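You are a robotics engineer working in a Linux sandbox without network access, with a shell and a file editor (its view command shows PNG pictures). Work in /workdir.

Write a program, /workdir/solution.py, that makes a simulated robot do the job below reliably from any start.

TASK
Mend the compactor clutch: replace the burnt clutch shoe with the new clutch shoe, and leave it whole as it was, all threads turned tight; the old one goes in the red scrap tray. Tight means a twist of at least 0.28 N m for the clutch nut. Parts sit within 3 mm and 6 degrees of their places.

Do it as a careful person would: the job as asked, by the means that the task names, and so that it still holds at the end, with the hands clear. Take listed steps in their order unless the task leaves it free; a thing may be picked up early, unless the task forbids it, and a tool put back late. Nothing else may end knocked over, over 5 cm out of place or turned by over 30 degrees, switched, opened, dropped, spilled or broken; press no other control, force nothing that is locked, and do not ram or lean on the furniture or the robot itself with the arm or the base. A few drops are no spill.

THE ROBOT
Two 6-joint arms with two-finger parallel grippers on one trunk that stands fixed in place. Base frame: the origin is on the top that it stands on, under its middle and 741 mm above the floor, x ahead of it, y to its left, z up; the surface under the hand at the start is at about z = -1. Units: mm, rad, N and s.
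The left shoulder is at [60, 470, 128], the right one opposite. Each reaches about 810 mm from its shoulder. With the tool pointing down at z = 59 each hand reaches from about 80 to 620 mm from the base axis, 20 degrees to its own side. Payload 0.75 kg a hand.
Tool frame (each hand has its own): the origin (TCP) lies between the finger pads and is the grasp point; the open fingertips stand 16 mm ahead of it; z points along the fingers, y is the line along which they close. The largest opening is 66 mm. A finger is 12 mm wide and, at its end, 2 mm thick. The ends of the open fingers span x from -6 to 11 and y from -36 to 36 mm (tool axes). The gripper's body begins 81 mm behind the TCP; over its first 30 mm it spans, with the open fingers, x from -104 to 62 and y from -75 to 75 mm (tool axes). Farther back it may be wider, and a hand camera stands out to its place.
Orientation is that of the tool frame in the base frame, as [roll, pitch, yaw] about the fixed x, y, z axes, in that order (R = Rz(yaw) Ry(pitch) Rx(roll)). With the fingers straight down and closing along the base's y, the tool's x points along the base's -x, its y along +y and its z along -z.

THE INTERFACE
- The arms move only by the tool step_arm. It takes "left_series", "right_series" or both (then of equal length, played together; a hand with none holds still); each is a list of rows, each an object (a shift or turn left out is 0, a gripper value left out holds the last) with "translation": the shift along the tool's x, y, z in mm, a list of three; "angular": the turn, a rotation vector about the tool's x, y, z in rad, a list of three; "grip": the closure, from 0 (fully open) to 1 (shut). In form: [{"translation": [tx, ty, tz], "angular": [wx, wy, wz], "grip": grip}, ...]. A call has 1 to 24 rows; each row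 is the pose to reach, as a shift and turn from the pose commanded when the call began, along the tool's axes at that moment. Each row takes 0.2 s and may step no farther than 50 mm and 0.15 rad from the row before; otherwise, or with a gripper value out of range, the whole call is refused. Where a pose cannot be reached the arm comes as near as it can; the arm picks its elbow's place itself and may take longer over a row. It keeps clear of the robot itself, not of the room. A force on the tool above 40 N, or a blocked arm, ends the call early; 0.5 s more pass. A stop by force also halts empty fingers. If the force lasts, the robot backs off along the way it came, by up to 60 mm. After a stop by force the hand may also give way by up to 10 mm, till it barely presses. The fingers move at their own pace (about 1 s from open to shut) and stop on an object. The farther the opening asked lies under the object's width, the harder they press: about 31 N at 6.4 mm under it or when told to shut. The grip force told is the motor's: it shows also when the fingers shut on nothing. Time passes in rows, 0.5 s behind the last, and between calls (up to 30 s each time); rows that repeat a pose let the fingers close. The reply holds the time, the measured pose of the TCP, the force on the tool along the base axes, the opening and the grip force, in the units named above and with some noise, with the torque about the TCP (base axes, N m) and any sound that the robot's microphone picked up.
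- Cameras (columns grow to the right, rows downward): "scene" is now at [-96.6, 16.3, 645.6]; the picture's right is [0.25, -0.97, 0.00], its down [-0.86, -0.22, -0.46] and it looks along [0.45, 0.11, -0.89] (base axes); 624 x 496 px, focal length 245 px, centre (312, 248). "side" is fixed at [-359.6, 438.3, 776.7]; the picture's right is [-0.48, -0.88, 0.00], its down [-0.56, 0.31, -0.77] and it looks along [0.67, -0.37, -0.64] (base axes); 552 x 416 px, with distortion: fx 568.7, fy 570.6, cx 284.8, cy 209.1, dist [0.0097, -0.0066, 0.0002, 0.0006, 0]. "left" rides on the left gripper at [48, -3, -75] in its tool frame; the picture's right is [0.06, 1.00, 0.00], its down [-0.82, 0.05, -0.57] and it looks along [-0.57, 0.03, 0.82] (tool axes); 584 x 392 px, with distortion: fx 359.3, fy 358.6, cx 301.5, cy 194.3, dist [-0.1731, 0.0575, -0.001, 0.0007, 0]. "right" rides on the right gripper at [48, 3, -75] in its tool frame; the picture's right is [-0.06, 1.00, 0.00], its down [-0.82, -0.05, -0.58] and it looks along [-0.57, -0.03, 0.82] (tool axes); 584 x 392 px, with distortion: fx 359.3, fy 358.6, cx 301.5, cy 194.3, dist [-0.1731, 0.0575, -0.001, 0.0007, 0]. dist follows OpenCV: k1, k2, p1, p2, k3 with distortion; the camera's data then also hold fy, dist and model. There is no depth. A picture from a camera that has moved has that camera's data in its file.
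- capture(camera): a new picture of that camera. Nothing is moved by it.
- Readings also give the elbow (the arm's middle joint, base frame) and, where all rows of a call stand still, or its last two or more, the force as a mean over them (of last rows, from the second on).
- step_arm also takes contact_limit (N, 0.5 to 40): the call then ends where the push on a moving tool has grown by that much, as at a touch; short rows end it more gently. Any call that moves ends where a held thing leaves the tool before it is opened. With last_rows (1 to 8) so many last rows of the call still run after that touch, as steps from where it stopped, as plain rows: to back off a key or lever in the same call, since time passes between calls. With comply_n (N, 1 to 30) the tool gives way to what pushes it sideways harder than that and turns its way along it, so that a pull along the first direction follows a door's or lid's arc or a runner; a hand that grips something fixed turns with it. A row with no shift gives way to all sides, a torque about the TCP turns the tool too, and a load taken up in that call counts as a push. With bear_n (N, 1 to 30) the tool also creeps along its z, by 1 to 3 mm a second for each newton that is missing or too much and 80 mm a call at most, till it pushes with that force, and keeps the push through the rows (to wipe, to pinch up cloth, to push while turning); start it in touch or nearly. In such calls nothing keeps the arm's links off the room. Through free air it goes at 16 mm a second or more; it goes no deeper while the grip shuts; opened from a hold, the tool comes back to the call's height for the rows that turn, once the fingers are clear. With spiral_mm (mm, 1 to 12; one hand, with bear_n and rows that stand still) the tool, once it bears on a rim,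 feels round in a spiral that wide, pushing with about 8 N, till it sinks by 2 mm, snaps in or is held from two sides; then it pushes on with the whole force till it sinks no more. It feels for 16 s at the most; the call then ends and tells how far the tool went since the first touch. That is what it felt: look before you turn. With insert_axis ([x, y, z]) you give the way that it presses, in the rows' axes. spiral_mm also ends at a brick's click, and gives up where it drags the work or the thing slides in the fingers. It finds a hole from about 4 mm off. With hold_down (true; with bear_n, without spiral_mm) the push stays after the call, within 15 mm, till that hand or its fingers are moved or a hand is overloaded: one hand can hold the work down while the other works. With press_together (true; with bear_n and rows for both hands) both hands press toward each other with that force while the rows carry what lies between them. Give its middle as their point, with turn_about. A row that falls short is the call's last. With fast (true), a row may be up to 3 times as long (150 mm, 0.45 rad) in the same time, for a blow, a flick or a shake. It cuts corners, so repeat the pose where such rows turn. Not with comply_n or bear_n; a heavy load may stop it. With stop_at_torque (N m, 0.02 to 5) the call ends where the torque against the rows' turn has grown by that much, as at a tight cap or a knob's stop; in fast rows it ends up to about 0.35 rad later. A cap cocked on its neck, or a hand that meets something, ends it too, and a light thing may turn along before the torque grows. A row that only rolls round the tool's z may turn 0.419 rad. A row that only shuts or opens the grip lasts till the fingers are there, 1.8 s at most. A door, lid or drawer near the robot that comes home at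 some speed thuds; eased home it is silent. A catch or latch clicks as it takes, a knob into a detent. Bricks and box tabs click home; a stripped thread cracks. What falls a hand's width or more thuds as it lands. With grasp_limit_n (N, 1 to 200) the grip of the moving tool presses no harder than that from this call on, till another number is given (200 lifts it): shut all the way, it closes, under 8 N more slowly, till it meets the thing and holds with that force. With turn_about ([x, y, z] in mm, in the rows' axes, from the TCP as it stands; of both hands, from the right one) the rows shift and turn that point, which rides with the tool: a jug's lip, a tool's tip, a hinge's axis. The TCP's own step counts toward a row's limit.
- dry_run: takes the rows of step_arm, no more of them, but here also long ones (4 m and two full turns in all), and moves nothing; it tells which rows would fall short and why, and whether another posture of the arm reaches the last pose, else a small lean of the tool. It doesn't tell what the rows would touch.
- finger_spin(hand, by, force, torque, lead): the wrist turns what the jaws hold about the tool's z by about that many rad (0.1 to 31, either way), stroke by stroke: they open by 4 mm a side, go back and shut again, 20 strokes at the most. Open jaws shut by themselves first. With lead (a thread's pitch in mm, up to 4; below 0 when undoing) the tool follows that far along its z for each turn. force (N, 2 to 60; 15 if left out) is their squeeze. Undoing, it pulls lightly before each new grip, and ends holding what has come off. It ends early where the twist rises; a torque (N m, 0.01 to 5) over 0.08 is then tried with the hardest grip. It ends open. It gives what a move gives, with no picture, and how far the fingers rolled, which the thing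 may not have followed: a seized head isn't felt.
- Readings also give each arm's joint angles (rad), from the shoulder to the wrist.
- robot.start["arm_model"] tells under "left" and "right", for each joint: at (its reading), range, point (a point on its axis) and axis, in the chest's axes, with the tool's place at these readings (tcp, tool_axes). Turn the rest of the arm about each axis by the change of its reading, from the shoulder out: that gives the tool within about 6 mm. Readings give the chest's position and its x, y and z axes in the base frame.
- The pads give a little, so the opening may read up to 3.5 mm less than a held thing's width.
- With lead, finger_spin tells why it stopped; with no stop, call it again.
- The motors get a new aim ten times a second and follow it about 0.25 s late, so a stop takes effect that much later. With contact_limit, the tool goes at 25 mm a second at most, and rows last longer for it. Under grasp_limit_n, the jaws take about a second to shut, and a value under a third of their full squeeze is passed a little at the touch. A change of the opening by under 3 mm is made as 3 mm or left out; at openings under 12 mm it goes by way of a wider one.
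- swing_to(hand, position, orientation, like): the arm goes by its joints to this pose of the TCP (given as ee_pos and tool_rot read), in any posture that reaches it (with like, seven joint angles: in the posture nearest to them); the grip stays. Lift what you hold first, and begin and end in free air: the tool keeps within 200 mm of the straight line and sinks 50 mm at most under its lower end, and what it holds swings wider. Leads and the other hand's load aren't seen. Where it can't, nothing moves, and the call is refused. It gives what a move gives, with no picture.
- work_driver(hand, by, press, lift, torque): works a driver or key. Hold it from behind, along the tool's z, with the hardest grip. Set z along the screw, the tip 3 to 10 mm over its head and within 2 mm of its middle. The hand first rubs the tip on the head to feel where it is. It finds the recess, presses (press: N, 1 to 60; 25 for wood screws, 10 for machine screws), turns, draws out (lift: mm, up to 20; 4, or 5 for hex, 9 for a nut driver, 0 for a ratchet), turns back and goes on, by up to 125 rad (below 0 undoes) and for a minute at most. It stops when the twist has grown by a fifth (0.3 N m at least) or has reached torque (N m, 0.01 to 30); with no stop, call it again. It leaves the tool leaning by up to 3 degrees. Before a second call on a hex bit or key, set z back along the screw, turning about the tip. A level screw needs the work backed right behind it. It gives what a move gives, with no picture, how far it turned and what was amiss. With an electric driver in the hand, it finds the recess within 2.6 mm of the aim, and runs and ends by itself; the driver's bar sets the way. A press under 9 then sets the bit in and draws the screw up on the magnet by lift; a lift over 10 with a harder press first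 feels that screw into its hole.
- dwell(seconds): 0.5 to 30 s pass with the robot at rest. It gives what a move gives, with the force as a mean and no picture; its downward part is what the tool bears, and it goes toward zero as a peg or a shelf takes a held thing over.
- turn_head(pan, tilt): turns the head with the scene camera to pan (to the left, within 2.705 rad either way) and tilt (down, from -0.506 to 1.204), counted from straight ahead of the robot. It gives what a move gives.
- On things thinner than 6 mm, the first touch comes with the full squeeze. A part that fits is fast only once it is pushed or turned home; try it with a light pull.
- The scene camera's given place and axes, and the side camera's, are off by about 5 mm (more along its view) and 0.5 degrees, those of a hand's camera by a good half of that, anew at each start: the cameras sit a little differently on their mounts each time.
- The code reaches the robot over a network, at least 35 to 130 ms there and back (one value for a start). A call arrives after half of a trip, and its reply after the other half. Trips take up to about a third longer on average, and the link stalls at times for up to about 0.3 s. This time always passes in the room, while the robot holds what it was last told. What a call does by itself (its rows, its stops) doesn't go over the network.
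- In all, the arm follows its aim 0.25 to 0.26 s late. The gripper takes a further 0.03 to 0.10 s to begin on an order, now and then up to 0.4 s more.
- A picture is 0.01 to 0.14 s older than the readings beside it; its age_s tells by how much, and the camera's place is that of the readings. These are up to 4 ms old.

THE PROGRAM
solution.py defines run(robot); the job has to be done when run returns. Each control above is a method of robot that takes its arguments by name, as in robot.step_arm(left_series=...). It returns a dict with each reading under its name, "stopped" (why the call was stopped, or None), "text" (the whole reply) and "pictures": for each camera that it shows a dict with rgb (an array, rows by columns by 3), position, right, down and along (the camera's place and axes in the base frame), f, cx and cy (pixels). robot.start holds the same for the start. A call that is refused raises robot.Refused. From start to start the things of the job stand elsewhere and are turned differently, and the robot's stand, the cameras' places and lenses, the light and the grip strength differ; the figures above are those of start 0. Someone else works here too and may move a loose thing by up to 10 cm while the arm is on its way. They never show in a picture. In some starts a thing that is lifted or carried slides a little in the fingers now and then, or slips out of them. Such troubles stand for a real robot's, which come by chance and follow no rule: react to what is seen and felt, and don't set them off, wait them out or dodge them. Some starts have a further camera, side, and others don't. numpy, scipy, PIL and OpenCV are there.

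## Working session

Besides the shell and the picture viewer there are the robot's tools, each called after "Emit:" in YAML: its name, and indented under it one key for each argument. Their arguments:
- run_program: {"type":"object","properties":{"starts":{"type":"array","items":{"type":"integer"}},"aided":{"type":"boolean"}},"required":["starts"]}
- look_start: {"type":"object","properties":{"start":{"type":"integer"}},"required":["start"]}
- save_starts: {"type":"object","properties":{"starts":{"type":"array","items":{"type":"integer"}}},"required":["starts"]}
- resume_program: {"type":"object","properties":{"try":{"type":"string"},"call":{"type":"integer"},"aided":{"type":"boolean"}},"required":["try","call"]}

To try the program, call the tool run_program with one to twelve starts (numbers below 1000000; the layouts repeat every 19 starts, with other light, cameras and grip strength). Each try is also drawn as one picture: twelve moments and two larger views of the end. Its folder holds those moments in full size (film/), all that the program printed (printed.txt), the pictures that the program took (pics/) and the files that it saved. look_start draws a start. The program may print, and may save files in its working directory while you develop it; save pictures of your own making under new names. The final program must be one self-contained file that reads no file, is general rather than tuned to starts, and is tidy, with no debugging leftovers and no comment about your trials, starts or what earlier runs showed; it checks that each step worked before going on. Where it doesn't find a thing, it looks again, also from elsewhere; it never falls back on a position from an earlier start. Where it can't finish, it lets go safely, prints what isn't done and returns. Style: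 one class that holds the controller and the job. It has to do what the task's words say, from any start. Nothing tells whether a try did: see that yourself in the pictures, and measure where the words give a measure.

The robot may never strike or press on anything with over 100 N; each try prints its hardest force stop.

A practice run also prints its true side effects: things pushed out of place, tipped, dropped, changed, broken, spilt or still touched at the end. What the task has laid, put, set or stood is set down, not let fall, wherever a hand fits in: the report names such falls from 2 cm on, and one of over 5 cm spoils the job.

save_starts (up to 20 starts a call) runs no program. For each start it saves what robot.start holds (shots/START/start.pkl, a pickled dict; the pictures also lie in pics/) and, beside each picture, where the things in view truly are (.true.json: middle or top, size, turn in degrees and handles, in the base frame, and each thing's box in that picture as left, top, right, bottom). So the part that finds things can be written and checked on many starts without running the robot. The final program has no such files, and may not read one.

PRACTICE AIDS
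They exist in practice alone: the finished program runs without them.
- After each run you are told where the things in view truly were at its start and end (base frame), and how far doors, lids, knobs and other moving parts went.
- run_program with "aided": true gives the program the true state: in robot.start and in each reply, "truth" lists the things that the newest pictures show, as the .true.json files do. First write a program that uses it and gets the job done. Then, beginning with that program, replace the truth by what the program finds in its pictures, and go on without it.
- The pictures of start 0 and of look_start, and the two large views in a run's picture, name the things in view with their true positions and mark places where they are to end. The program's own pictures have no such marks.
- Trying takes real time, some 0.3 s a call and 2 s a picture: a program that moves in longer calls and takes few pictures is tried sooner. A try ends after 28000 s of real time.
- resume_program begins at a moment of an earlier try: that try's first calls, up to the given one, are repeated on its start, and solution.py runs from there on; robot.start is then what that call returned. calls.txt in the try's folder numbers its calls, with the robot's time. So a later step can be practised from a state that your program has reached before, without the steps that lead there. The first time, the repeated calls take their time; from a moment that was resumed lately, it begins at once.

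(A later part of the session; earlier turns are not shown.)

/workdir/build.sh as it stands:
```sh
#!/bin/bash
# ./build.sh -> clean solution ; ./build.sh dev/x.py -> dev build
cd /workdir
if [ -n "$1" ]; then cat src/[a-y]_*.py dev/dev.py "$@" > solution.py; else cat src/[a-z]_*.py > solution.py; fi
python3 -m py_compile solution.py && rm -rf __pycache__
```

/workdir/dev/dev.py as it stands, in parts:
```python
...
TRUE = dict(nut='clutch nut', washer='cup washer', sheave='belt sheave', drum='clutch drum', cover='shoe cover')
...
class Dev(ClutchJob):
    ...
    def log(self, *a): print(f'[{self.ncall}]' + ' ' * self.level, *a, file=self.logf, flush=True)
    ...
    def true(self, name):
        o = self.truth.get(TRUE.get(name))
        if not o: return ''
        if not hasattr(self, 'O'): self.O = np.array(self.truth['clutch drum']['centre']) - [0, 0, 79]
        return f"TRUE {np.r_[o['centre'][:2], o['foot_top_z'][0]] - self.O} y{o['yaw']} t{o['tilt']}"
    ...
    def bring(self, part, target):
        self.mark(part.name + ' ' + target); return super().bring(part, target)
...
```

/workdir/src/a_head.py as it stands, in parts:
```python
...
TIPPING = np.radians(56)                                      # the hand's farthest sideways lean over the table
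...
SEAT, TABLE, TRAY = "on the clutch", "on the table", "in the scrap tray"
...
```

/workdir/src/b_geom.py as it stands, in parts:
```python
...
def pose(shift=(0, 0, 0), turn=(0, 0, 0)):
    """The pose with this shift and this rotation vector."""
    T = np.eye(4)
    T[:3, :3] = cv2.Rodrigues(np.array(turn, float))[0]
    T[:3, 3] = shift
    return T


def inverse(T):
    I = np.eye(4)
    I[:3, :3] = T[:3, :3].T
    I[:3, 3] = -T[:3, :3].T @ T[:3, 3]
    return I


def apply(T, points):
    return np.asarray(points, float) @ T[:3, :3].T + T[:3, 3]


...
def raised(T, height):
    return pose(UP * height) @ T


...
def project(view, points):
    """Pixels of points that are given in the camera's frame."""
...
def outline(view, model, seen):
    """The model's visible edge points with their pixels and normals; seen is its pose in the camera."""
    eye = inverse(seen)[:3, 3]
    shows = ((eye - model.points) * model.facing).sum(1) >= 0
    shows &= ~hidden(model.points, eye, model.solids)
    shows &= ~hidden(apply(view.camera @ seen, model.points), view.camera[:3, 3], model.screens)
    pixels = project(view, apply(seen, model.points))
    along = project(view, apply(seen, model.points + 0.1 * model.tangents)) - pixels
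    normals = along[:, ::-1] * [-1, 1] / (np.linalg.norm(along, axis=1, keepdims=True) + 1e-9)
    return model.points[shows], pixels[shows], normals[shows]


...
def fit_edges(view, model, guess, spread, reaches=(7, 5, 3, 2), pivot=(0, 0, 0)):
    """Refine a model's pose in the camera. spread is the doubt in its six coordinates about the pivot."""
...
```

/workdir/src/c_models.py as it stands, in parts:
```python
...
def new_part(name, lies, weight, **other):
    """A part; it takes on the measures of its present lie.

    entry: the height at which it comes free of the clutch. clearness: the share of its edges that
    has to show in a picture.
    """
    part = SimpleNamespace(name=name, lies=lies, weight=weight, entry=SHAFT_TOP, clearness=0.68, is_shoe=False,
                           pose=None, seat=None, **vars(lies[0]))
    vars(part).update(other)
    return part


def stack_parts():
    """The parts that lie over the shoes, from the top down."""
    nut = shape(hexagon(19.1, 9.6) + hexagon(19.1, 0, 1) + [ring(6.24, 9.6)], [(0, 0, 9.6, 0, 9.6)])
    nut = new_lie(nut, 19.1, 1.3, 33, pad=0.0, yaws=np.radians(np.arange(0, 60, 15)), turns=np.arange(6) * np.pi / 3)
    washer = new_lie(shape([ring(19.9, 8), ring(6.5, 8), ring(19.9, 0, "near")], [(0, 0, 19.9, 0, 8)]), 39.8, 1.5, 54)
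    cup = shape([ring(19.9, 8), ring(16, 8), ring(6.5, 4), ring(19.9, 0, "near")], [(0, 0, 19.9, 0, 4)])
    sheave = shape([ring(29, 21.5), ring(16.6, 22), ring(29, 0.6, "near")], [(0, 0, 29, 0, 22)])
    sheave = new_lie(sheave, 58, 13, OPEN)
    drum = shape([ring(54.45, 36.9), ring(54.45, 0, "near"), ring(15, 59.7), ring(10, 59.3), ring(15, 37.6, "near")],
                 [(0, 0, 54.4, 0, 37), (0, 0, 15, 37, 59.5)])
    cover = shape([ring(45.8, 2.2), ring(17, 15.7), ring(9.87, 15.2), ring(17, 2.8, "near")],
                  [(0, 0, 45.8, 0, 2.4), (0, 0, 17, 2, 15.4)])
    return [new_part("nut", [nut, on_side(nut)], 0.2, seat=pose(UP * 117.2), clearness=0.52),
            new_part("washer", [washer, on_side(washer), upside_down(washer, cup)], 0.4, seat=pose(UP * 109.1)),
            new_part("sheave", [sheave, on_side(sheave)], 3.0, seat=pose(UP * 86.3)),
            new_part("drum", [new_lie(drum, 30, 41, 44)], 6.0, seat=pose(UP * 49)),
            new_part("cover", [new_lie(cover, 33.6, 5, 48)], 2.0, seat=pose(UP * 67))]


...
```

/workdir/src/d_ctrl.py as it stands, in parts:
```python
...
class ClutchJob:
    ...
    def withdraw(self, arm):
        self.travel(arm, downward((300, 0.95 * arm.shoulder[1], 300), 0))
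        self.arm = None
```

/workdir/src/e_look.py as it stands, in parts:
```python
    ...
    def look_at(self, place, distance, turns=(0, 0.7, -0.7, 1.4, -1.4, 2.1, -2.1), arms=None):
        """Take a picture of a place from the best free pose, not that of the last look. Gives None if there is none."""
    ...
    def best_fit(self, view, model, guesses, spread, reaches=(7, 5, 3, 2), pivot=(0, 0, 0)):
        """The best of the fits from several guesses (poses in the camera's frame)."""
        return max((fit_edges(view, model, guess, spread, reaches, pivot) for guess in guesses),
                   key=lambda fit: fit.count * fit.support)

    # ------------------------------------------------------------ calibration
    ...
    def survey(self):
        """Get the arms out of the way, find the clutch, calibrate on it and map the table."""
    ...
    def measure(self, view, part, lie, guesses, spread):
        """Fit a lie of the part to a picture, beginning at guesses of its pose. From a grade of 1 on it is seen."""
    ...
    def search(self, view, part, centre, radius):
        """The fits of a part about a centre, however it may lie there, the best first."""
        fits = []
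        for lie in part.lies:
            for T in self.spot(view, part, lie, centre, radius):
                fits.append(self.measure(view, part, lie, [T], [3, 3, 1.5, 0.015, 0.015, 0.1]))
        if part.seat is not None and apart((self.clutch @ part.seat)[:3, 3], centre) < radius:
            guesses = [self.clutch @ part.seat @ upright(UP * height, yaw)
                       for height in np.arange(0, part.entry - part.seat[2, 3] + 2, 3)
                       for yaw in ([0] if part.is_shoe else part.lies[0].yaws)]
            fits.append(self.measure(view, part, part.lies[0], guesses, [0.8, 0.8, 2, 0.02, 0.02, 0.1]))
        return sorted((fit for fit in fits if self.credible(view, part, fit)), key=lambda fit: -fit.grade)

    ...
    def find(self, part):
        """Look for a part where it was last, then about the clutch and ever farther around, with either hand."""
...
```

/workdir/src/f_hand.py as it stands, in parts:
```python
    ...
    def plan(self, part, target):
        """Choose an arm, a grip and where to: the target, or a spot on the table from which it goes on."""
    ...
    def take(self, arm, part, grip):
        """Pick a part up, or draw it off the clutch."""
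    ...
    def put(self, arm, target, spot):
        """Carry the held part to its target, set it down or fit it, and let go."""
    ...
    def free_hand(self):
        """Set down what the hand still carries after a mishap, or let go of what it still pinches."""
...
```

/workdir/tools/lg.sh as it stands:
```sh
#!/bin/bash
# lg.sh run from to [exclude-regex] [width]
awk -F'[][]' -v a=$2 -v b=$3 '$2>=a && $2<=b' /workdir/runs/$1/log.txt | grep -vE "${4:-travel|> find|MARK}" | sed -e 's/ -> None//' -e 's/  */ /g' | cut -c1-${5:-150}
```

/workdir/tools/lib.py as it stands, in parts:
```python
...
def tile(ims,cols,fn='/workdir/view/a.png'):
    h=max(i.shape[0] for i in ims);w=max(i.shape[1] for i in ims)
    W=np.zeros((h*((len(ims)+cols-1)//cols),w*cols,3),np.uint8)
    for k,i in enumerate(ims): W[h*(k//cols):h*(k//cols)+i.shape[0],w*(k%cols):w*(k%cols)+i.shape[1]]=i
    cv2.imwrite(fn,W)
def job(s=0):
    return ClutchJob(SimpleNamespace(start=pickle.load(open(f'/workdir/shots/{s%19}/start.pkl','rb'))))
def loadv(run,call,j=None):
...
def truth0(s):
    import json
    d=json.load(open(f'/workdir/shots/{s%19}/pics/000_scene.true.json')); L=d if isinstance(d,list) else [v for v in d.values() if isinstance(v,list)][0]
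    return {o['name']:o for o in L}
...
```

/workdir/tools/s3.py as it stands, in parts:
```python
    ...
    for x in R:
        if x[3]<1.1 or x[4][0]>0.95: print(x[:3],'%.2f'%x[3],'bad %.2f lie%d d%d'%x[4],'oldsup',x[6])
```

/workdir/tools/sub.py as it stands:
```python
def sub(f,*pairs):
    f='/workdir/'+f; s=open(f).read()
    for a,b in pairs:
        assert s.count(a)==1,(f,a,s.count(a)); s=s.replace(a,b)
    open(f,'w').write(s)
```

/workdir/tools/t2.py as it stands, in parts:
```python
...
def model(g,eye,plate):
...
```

View /workdir/view/a.png

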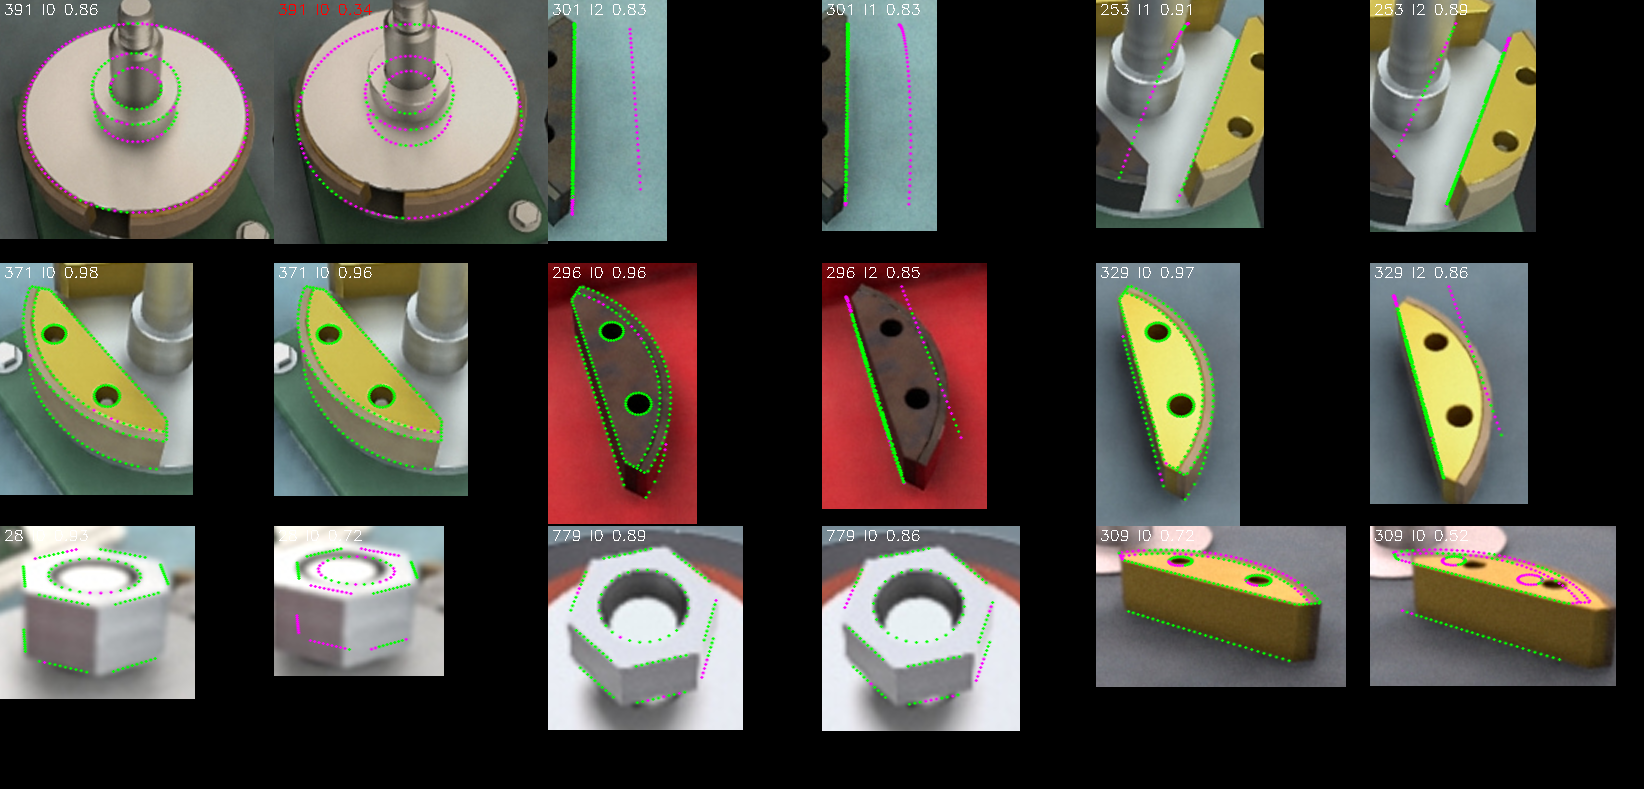

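```bash
cd /workdir && python3 - <<'E'
exec(open('tools/sub.py').read())
sub('src/b_geom.py',('''    return model.points[shows], pixels[shows], normals[shows]
''','''    cells = np.floor(pixels[shows] / 2.5) @ [1, 1e4]
    shows = np.flatnonzero(shows)[np.sort(np.unique(cells, return_index=True)[1])]       # crowded ones count once
    return model.points[shows], pixels[shows], normals[shows]
'''))
sub('src/e_look.py',('key=lambda fit: -fit.grade)','key=lambda fit: -fit.count * fit.grade)'))
sub('tools/s3.py',("t,sup\n","t,sup,bool(fits) and fits[0] is (good+[0])[0]\n"),("'oldsup',x[6]","'oldsup',x[6],x[7]"))
E
python3 tools/s3.py '028_*'; cat > /tmp/a.py <<'E'
exec(open('/workdir/tools/lib.py').read())
j=job(); v=loadv('028_start7',391,j); p=j.stack[4]; print(p.pose[:3,3]-j.clutch[:3,3], v.camera[:3,3]-j.clutch[:3,3])
for h in (-3,0,3,6):
    f=j.measure(v,p,p,[raised(j.clutch@p.seat,h)],[.8,.8,2,.02,.02,.1]); print(h,f.support,f.count,f.pose[:3,3]-j.clutch[:3,3])
E
python3 /tmp/a.py; for s in 2 3 4 5 7 9 14; do grep -B1 -E "where.*on the clutch" runs/028_start$s/log.txt | grep see | sed -e 's/  */ /g' -e 's/.*see //' -e 's/ sup//' -e 's/ n [0-9]*//' -e 's/ y.*//' | grep -v nut | tr '\n' ' '; echo; done
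```

```text
burnt shoe 21 good [1.08 1.1  1.11 1.23] bad [1.16 1.   0.91 0.74] t 1.8
cover 32 good [0.   0.   1.21 1.28] bad [0.66 0.61 0.6  0.  ] t 0.6
drum 33 good [1.29 1.32 1.33 1.37] bad [0.54 0.   0.   0.  ] t 0.8
new shoe 22 good [0.   0.   1.09 1.44] bad [1.17 0.96 0.91 0.77] t 1.8
nut 34 good [0.   0.   0.   1.72] bad [1.86 1.84 1.82 0.84] t 1.2
sheave 31 good [1.27 1.27 1.3  1.36] bad [0.58 0.55 0.51 0.  ] t 0.9
washer 30 good [1.24 1.26 1.27 1.37] bad [0.91 0.86 0.85 0.6 ] t 1.0
('028_start1', 384, 'new shoe') 0.00 bad 0.54 lie0 d65 oldsup 0.73 False
('028_start1', 420, 'new shoe') 0.00 bad 0.67 lie0 d15 oldsup 0.78 False
('028_start14', 599, 'nut') 0.00 bad 1.86 lie0 d8 oldsup 0.55 False
('028_start2', 123, 'nut') 1.80 bad 1.01 lie1 d3 oldsup 0.92 True
('028_start2', 562, 'nut') 1.84 bad 0.98 lie0 d5 oldsup 0.96 True
('028_start2', 591, 'nut') 0.00 bad 1.79 lie0 d9 oldsup 0.52 False
('028_start3', 253, 'burnt shoe') 1.26 bad 1.16 lie2 d47 oldsup 0.86 True
('028_start3', 371, 'new shoe') 1.46 bad 1.17 lie2 d43 oldsup 0.97 True
('028_start3', 531, 'nut') 1.59 bad 0.97 lie0 d6 oldsup 0.82 True
('028_start3', 562, 'nut') 0.00 bad 1.82 lie0 d9 oldsup 0.58 False
('028_start4', 33, 'nut') 1.64 bad 1.15 lie0 d7 oldsup 0.83 True
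('028_start4', 258, 'burnt shoe') 1.08 bad 0.00 lie0 d0 oldsup 0.76 True
('028_start4', 558, 'nut') 0.00 bad 1.82 lie0 d10 oldsup 0.57 False
('028_start5', 399, 'new shoe') 1.45 bad 0.96 lie1 d40 oldsup 0.97 True
('028_start5', 440, 'cover') 0.00 bad 0.00 lie0 d0 oldsup 0.88 False
('028_start5', 589, 'nut') 0.00 bad 1.80 lie0 d10 oldsup 0.57 False
('028_start5', 599, 'nut') 0.00 bad 1.84 lie0 d8 oldsup 0.56 False
('028_start7', 309, 'new shoe') 1.09 bad 0.90 lie0 d7 oldsup 0.74 True
('028_start7', 391, 'cover') 0.00 bad 0.00 lie0 d0 oldsup 0.83 False
('028_start9', 33, 'nut') 1.43 bad 1.01 lie0 d9 oldsup 0.69 True
('028_start9', 247, 'burnt shoe') 1.10 bad 1.00 lie1 d41 oldsup 0.77 True
[-0.4   0.7  65.54] [-55.16 -98.55 241.75]
-3 0.8181818181818182 171 [ 0.44  0.69 67.57]
0 0.8269230769230769 172 [ 0.33  0.48 67.96]
3 0.8509615384615384 177 [ 0.05 -0.01 68.82]
6 0.8461538461538461 176 [-0.2  -0.36 69.47]
washer 0.94 [ 0.1 0.1 108.9] sheave 0.95 [-0. 0. 86.4] drum 0.93 [ 0.1 -0.2 48.9] cover 0.84 [ 0. 0. 67.4] burnt_shoe 0.83 [-37.6 -6.3 45.9] new_shoe 0.97 [-37.6 -6.2 46.2] cover 0.84 [ 0.1 -0.5 67.3] drum 0.93 [ 0.4 0.2 49. ] sheave 0.98 [ 0.1 0.1 86.5] washer 0.92 [ 0. 0.5 109.1] 
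washer 0.83 [ 0.3 0.2 109.2] sheave 0.95 [ 0.3 -0. 86.5] drum 0.94 [-0.1 -0. 49. ] cover 0.86 [-0.2 -0.3 67.5] burnt_shoe 0.86 [-37.7 1.7 46.2] new_shoe 0.97 [-38.2 1.9 46. ] cover 0.84 [-0.2 -0.3 67.1] drum 0.95 [ 0.2 0.2 48.8] sheave 0.90 [-0.1 0.4 86.1] washer 0.89 [ 0.4 0.4 109.1] 
washer 0.83 [ 0.2 0.4 108.8] sheave 0.91 [ 0.3 0.4 86.4] drum 0.91 [ 0.1 0.1 48.8] cover 0.85 [-0.2 0.1 67.4] burnt_shoe 0.76 [-37.3 8.9 46.4] new_shoe 0.89 [-37.7 9.2 46.5] cover 0.86 [-0.4 -0.4 67.5] drum 0.90 [ 0.2 -0.6 48.8] sheave 0.92 [ 0.4 0.3 86.8] washer 0.88 [ 0.2 0.5 109.1] 
washer 0.90 [ 0.2 0.4 108.8] sheave 0.93 [-0.4 0.4 86.2] drum 0.94 [-0.3 -0.1 48.8] cover 0.89 [ 0. -0.3 67.6] burnt_shoe 0.84 [-37.7 -1.3 45.4] new_shoe 0.97 [-38.1 -0.9 45.5] cover 0.88 [-0. 0.5 67.4] drum 0.95 [ 0. 0.7 48.9] sheave 0.94 [-0.2 0.7 86.8] washer 0.91 [ 0.1 0.1 108.5] 
washer 0.89 [ 0.4 0.2 108.8] sheave 0.88 [ 0.6 0.5 85.6] drum 0.90 [ 0.2 -0.4 49.4] cover 0.85 [ 0.1 0.2 67.6] burnt_shoe 0.74 [-37.4 8.3 46.3] new_shoe 0.97 [-37.6 7.9 46.8] cover 0.83 [ 0.3 0.5 68. ] drum 0.92 [ 0.7 0. 49.5] sheave 0.91 [ 0.9 -0.1 87.1] washer 0.91 [ 0.1 0.6 109. ] 
washer 0.92 [ 0.4 0.3 108.9] sheave 0.90 [ 0.5 0.1 86.5] drum 0.92 [-0. -0.5 48.9] cover 0.89 [ 0.2 -0.1 67.6] burnt_shoe 0.77 [-37.8 -0.3 46.6] new_shoe 0.98 [-38.1 -0.1 46.3] cover 0.89 [ 0.2 -0.3 67.5] drum 0.92 [ 0.1 0.2 48.7] sheave 0.89 [ 0.1 0.5 86.3] washer 0.87 [ 0. 0.5 109.2] 
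washer 0.88 [ 0.1 -0.3 109.3] sheave 0.88 [ 0.2 -0.8 85.9] drum 0.93 [ 0.1 0.3 49.2] cover 0.89 [-0.1 -0.2 67.6] burnt_shoe 0.81 [-37.8 -9.3 46.7] new_shoe 0.94 [-37.9 -9.1 47.3] cover 0.93 [ 0.4 -0.2 68. ] drum 0.92 [ 0.7 0.1 49.2] sheave 0.89 [ 1.1 -0.3 86.3] washer 0.90 [ 0.5 -0.3 109.3] 
```

```bash
cd /workdir && python3 - <<'E'
exec(open('tools/sub.py').read())
sub('src/e_look.py',('''        """The best of the fits from several guesses (poses in the camera's frame)."""
        return max((fit_edges(view, model, guess, spread, reaches, pivot) for guess in guesses),
                   key=lambda fit: fit.count * fit.support)
''','''        """The best of the fits from several guesses (poses in the camera's frame); the first is the likeliest."""
        fits = [fit_edges(view, model, guess, spread, reaches, pivot) for guess in guesses]
        return max(fits, key=lambda fit: fit.count * fit.support * (1.12 if fit is fits[0] else 1))
'''))
sub('src/c_models.py',('clearness=0.52','clearness=0.6'))
E
cat > dev/tip.py <<'E'
def run(robot):
    j = Dev(robot); j.survey()
    def truth(part):
        o = j.truth[TRUE[part.name]]; j.log('TRUTH', part.name, np.array(o['centre']) - j.O, o['yaw'], o['tilt']); return o
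    def views(part):
        for turn in (0, 1.3, -1.3):
            p = part.pose[:3, 3] if turn == 0 else np.array(j.truth[TRUE[part.name]]['centre']) - j.O + j.clutch[:3, 3]
            j.look_at(p, 135 + 1.3 * part.radius, [turn])
        j.log('VIEWS', part.name); truth(part)
    def topple(part, lean, tipping):
        j.find(part); save = part.leans, part.tipping
        part.leans, part.tipping = [lean], np.array(tipping)
        try:
            arm, grip, stage, spot = j.plan(part, TABLE); j.take(arm, part, grip); j.put(arm, stage, spot)
        finally: part.leans, part.tipping = save
        views(part)
    def test(part, *tips):
        try:
            j.bring(part, TABLE)
            for t in tips: topple(part, *t)
            j.bring(part, TABLE); truth(part)
        except Trouble as e: j.log('FAILED', part.name, e); j.free_hand()
    j.true('nut')
    test(j.fresh, (0, (0, -TIPPING, 0)))
    test(j.fresh, (0, (0, TIPPING + .03, 0)))
    edge = (0.66, (np.pi / 2, 0, 0))
    test(j.stack[0], edge); test(j.stack[1], edge, (0, (0, -TIPPING, 0))); test(j.stack[2], edge)
    j.withdraw(j.arm); j.log('END')
E
./build.sh dev/tip.py
```

```text
(no output)
```

Emit:
run_program:
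  starts: [2,6,8]
  aided: true

```text
start 2: the program ran to its end; ended at 880 s after 491 calls; force stops 0; side effects: none; picture: runs/029_start2/film.png
truly, at the start (base frame, mm): clutch shoe middle [421.0, 5.0, 8.0], turned -23.0 degrees; clutch drum middle [372.0, -115.0, 77.0], turned -80.0 degrees; belt sheave middle [372.0, -115.0, 95.0], turned -80.0 degrees; cup washer middle [372.0, -115.0, 111.0], turned -80.0 degrees; clutch nut middle [372.0, -115.0, 120.0], turned -80.0 degrees; red scrap tray top [399.0, 194.0, 2.0], turned -76.0 degrees; scrap tray middle [399.0, 194.0, 16.0], turned -76.0 degrees; spanner middle [514.0, -319.0, 17.0], turned -80.0 degrees; leaflet middle [673.0, -85.0, 131.0], turned -83.0 degrees
truly, at the end (base frame, mm): clutch shoe middle [383.0, 403.0, 8.0], turned 153.0 degrees; clutch drum middle [372.0, -115.0, 77.0], turned -80.0 degrees; belt sheave middle [98.0, -202.0, 27.0], turned 59.0 degrees; cup washer middle [477.0, -613.0, 2.0], turned 18.0 degrees; clutch nut middle [410.0, -470.0, 3.0], turned 63.0 degrees; red scrap tray top [399.0, 194.0, 2.0], turned -76.0 degrees; spanner middle [514.0, -319.0, 17.0], turned -80.0 degrees; scrap tray middle [399.0, 194.0, 16.0], turned -76.0 degrees

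start 6: the program ran to its end; ended at 1106 s after 569 calls; force stops 0; side effects: none; picture: runs/029_start6/film.png
truly, at the start (base frame, mm): clutch shoe middle [210.0, -254.0, 1.0], turned -20.0 degrees; clutch drum middle [266.0, -21.0, 70.0], turned -78.0 degrees; belt sheave middle [266.0, -21.0, 88.0], turned -78.0 degrees; cup washer middle [266.0, -21.0, 104.0], turned -78.0 degrees; clutch nut middle [266.0, -21.0, 116.0], turned -133.0 degrees; red scrap tray top [279.0, 290.0, -5.0], turned -74.0 degrees; spanner middle [417.0, -218.0, 10.0], turned -77.0 degrees; leaflet middle [560.0, -9.0, 123.0], turned -73.0 degrees; scrap tray middle [279.0, 290.0, 8.0], turned -74.0 degrees
truly, at the end (base frame, mm): clutch shoe middle [488.0, -473.0, 1.0], turned 60.0 degrees; clutch drum middle [266.0, -20.0, 70.0], turned -78.0 degrees; belt sheave middle [663.0, -463.0, 2.0], turned -125.0 degrees; cup washer middle [17.0, 161.0, -5.0], turned -142.0 degrees; clutch nut middle [584.0, -365.0, -4.0], turned 33.0 degrees; red scrap tray top [279.0, 290.0, -5.0], turned -74.0 degrees; scrap tray middle [279.0, 290.0, 8.0], turned -74.0 degrees; spanner middle [413.0, -217.0, 10.0], turned -82.0 degrees

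start 8: the program ran to its end; ended at 1217 s after 601 calls; force stops 0; side effects: none; picture: runs/029_start8/film.png
truly, at the start (base frame, mm): clutch shoe middle [52.0, -192.0, 5.0], turned 58.0 degrees; clutch drum middle [274.0, -63.0, 74.0], turned -104.0 degrees; belt sheave middle [274.0, -63.0, 92.0], turned -104.0 degrees; cup washer middle [274.0, -63.0, 108.0], turned -104.0 degrees; clutch nut middle [274.0, -63.0, 117.0], turned -104.0 degrees; red scrap tray top [426.0, 207.0, -1.0], turned -100.0 degrees; leaflet middle [527.0, -230.0, 128.0], turned -107.0 degrees; spanner middle [320.0, -307.0, 14.0], turned -104.0 degrees; scrap tray middle [426.0, 207.0, 13.0], turned -100.0 degrees
truly, at the end (base frame, mm): clutch shoe middle [41.0, 169.0, 5.0], turned 152.0 degrees; clutch drum middle [274.0, -64.0, 74.0], turned -104.0 degrees; belt sheave middle [406.0, -708.0, 10.0], turned -36.0 degrees; cup washer middle [426.0, -749.0, -1.0], turned 143.0 degrees; clutch nut middle [349.0, -569.0, 0.0], turned -148.0 degrees; red scrap tray top [426.0, 207.0, -1.0], turned -100.0 degrees; spanner middle [320.0, -307.0, 14.0], turned -104.0 degrees; leaflet middle [527.0, -230.0, 128.0], turned -107.0 degrees; scrap tray middle [426.0, 207.0, 13.0], turned -100.0 degrees
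```

```bash
cd /workdir && for s in 2 6 8; do echo == $s; grep -E "TRUTH|FAILED|TROUBLE|!!" runs/029_start$s/log.txt | sed 's/  */ /g' | cut -c1-150; done
```

```text
== 2
[64] TRUTH new shoe [-173. 292. 10.] -150.0 0
[66] TRUTH new shoe [-173. 292. 10.] -150.0 0
[102] TRUTH new shoe [-307. 283. 11.] 58.0 90
[135] TRUTH new shoe [ 11. 518. 10.] 153.0 0
[269] TRUTH nut [-275. -54. 10.] 62.0 90
[301] TRUTH nut [ 38. -355. 5.] 63.0 0
[371] TRUTH washer [-275. -72. 20.] 58.0 90
[410] TRUTH washer [ 105. -498. 4.] 18.0 180
[426] TRUTH washer [ 105. -498. 4.] 18.0 180
[490] TROUBLE in travel the left arm cannot reach [ 80. -138. 272.] | l [-75.7 563.7 304. ] t1.4 F[-0.1 0. -1.1] Tz0.02 gap65.7/0.1
[490] FAILED sheave the left arm cannot reach [ 80. -138. 272.]
== 6
[72] TRUTH new shoe [-171. -138. 11.] 61.0 90
[100] TROUBLE in put the right arm cannot reach [ 501. -437. 48.] | r [ 190.8 -438.6 23.8] t56.2 F[ 1.9 -0.1 2.8] Tz-0.02 gap29.4/0.0
[135] TRUTH new shoe [ -17. -188. 10.] 150.0 180
[161] !! force [ 0.1 -7.9 22. ]
[173] TRUTH new shoe [-171. -153. 11.] 121.0 90
[206] TRUTH new shoe [ 222. -452. 10.] 60.0 180
[318] TRUTH nut [-189. -160. 9.] 61.0 90
[350] TRUTH nut [ 318. -344. 5.] 33.0 0
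[416] TRUTH washer [-193. -148. 20.] -119.0 90
[459] TRUTH washer [-249. 182. 4.] -142.0 180
[463] TRUTH washer [-249. 182. 4.] -142.0 180
[532] TRUTH sheave [-197. -151. 29.] -119.0 90
[568] TRUTH sheave [ 397. -442. 11.] -125.0 0
== 8
[66] TROUBLE in put the right arm cannot reach [ 438. -630. 52.] | r [ 118.7 -542.7 24.8] t56.3 F[ 1.5 -0.5 -0.4] Tz-0.03 gap31.5/0.3
[66] FAILED new shoe the right arm cannot reach [ 438. -630. 52.]
[108] TRUTH new shoe [-189. -134. 11.] 91.0 90
[144] TRUTH new shoe [-233. 232. 10.] 152.0 0
[272] TRUTH nut [-237. -126. 10.] 56.0 90
[305] TRUTH nut [ 75. -506. 5.] -148.0 0
[373] TRUTH washer [-244. -137. 20.] 90.0 90
[412] TRUTH washer [ 152. -686. 4.] 144.0 0
[416] TRUTH washer [ 152. -686. 4.] 144.0 0
[489] TRUTH sheave [-259. -153. 29.] 119.0 90
[599] TROUBLE in find the sheave was not found | r [-115.5 109.2 160.5] t0.4 F[-0.1 -4.3 -2. ] Tz0.01 gap65.7/0.0
[599] FAILED sheave the sheave was not found
```

```bash
cd /workdir && tools/lg.sh 029_start2 476 491 "MARK" 150; tools/lg.sh 029_start8 508 545 "MARK|settle" 150 | head -30; cat > tools/c1.py <<'E'
# c1.py cols size run:call:truthname:radius_mm ...  crops around the true place
exec(open('/workdir/tools/lib.py').read())
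ims=[]; S=int(sys.argv[2])
for a in sys.argv[3:]:
    run,calls,name,R=a.split(':'); lo,hi=(calls.split('-')*2)[:2]
    for c in range(int(lo),int(hi)+1):
        if not glob.glob(f'/workdir/runs/{run}/p/{c:04d}.pkl'): continue
        v=loadv(run,c); o=[o for n,o in v.truth.items() if n.startswith(name) or n.endswith(name)][0]
        O=np.array(truth0(int(run.split('start')[1]))['clutch drum']['centre'])-[0,0,79]
        p=apply(inverse(v.camera),v.clutch[:3,3]+o['centre']-O); uv=project(v,p)
        r=int(float(R)*v.focus[0]/p[2]); im=cv2.getRectSubPix(np.ascontiguousarray(v.rgb[...,::-1]),(2*r,2*r),tuple(uv)); im=np.ascontiguousarray(cv2.resize(im,(S,S),interpolation=cv2.INTER_CUBIC)[::-1,::-1])
        cv2.putText(im,'%s:%d t%d'%(run[9:],c,o['tilt']),(5,18),0,.5,(255,255,255),1); ims.append(im)
tile(ims,int(sys.argv[1]))
E
python3 tools/c1.py 6 230 029_start2:405-410:washer:30 029_start2:366-371:washer:30 029_start6:201-206:'clutch shoe':45 029_start6:28-34:'clutch shoe':45 029_start6:313-318:nut:20 029_start6:527-532:sheave:42
```

```text
[478] travel <[ 108.5 -216. 54.3] y-30 t52.2> | r [-265.1 -100. 58.2] t52.3 F[ 0.3 0.9 -0.5] Tz0.03 gap57.4/33.0 part[-285.5 -88. 46.2]
[479] see sheave:0 sup 0.87 n 111 [-284.8 -88.5 46.6] y59.9 t89.8 TRUE [-275. -91. 7.] y60.0 t90
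[479] held [-4.87 0.03 25.83] t38.0 change [ 0.2 0.18 -0.27] [ 0.14 -0.12 0.09] True
[485] slide to (-20) -> 0.33 | r [-265.5 -98.6 41.1] t52.7 F[ 1.5 -3.6 11. ] Tz0.01 gap57.4/32.6 part[-285.8 -86.7 29.3]
[487] let_go 66.00 | r [-265.8 -98.6 41.4] t52.8 F[ 0.2 0.3 -2.5] Tz-0.03 gap66.0/0.2
[490] travel <[ 300. -446.6 300. ] y180 t0.0> | r [ -73.9 -331.5 298.5] t1.4 F[-1.6 -0.6 -1.6] Tz0.08 gap66.0/0.0
[490] TROUBLE in travel the left arm cannot reach [ 80. -138. 272.] | l [-75.7 563.7 304. ] t1.4 F[-0.1 0. -1.1] Tz0.02 gap65.7/0.1
[490] FAILED sheave the left arm cannot reach [ 80. -138. 272.]
[491] travel <[300. 446.4 300. ] y180 t0.0> | l [-72.3 563. 300.9] t0.4 F[-1.3 1.3 -1.9] Tz-0.03 gap65.7/0.0
[491] END
[508] travel <[ 388.6 -725.5 50.6] y120 t56.1> | r [ 114. -662.3 56.7] t56.4 F[-0.1 0.8 -0.8] Tz0.0 gap21.7/32.7 part[ 153.5 -636.9 26.3]
[509] see sheave:1 sup 0.87 n 46 [ 154.5 -638.6 26.1] y-149.4 t56.7 TRUE [ 137. -649. 9.] y-41.0 t33
[509] held [-0.49 0.56 56.17] t0.7 change [-2.43 -0.13 0.24] [0.16 0.46 0.67] True
[515] slide to (-20) -> 3.04 | r [ 114.4 -660.7 42.3] t56.5 F[-2.7 0.5 8.7] Tz0.1 gap21.7/32.6 part[ 155.4 -637.4 11.7]
[517] let_go 32.00 | r [ 114.4 -660. 43. ] t56.7 F[-1.3 1.9 0.6] Tz-0.03 gap31.8/0.5
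[518] > find sheave
[519] travel <[ 366.9 -679.1 90.1] y145 t0.0> | r [ 92.5 -617.6 98.9] t1.3 F[-1.6 1. -0.1] Tz0.04 gap31.6/0.0
[522] travel <[ 355.3 -714.5 90.1] y-175 t0.0> | r [ 79.5 -651.3 95.2] t0.1 F[-1.2 1.9 0.2] Tz-0.04 gap65.7/0.1
[524] travel <[ 315. -638.2 156.6] y145 t0.0> | r [ 38.1 -577.2 166. ] t0.6 F[ 0.8 -0.8 0.5] Tz0.01 gap65.7/0.0
[525] see sheave:0 sup 0.47 n 81 [ 133. -647. 0.6] y-3.7 t1.7 TRUE [ 132. -645. -1.] y-36.0 t9
[526] travel <[ 333.9 -759. 156.6] y132 t0.0> | r [ 60.5 -694.1 157.8] t0.6 F[-1. 1.1 -0.6] Tz0.02 gap65.7/0.0
[528] travel <[ 196.5 -617. 156.6] y131 t0.0> | r [ -81.2 -555.6 164.3] t0.4 F[ 1.4 -0.6 0.9] Tz-0.01 gap65.7/0.1
[530] travel <[ 445.1 -652.8 156.6] y154 t0.0> | r [ 171.5 -584.4 160.4] t0.2 F[-2.9 0.3 -0.5] Tz0.0 gap65.7/0.0
[532] travel <[ 296.3 -531.9 156.6] y164 t0.0> | r [ 21.9 -467.9 167. ] t1.1 F[ 1.1 -0.8 -0.1] Tz0.0 gap65.7/0.0
[534] travel <[ 218.2 -743.7 156.6] y119 t0.0> | r [ -59.2 -680.6 154.4] t1.2 F[-0.5 3. -0.5] Tz0.03 gap65.7/0.1
[536] travel <[ 459.4 -772.9 156.6] y142 t0.0> | r [ 184. -708.7 161.6] t0.3 F[-3.4 2.1 -0.3] Tz-0.01 gap65.7/0.0
[538] travel <[ 151.3 -594.8 156.6] y-166 t0.0> | r [-125.5 -533. 164.3] t0.8 F[ 1.3 -1.1 0.4] Tz-0.03 gap65.7/0.1
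[540] travel <[ 440.4 -623.2 156.6] y-152 t0.0> | r [ 167.4 -557. 160.8] t0.2 F[-2. 1.2 -0.3] Tz-0.03 gap65.7/0.0
[542] travel <[ 348.8 -888.7 156.6] y124 t0.0> | r [ 73.2 -825.2 154.2] t1.1 F[-1.7 3.3 -0.3] Tz0.03 gap65.7/0.0
[544] travel <[ 185.3 -605.8 156.6] y66 t0.0> | r [ -91.5 -543.2 166.7] t1.3 F[ 0.8 -2. 0.5] Tz0.04 gap65.7/0.0
```

View /workdir/view/a.png

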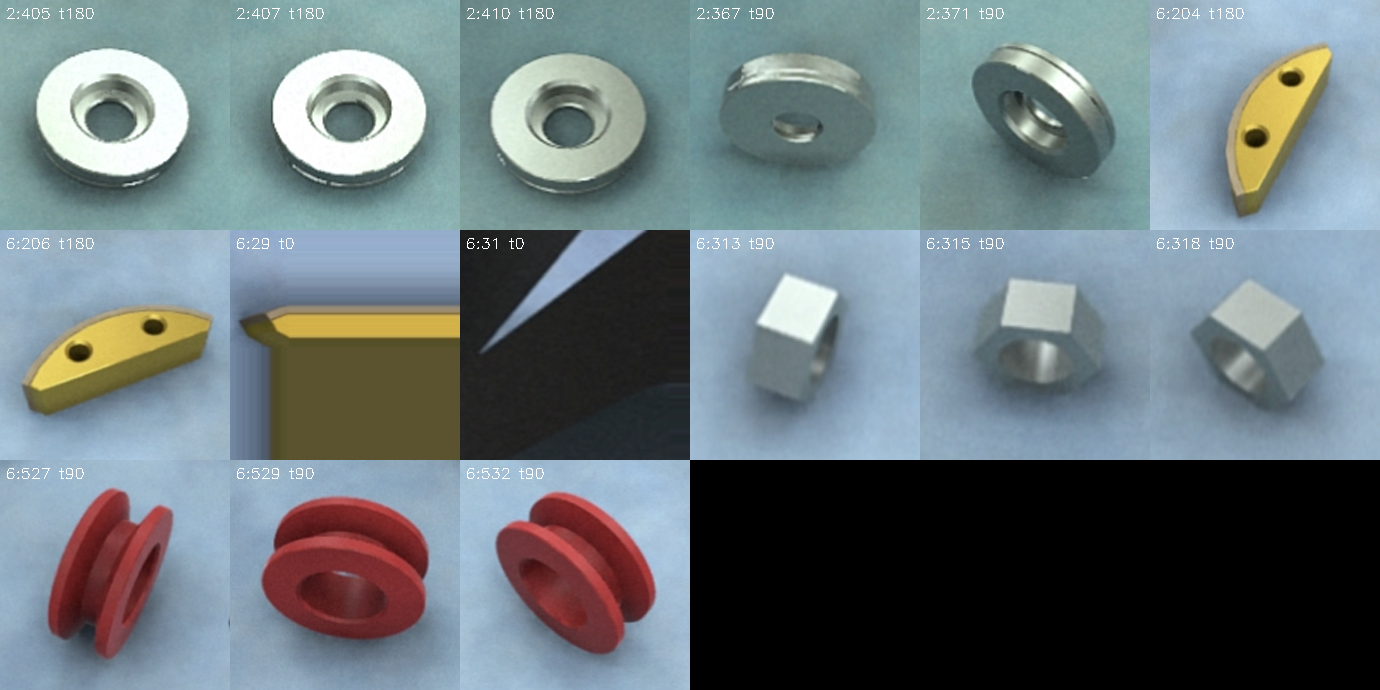

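```bash
cd /workdir && python3 tools/c1.py 6 250 029_start6:527-532:sheave:32 029_start8:484-489:sheave:32 029_start6:566-568:sheave:32 029_start8:519-525:sheave:70 029_start6:204-206:'clutch shoe':25 029_start6:33-37:'clutch shoe':25 029_start2:264-269:nut:14 029_start8:267-272:nut:14
```

```text
(no output)
```

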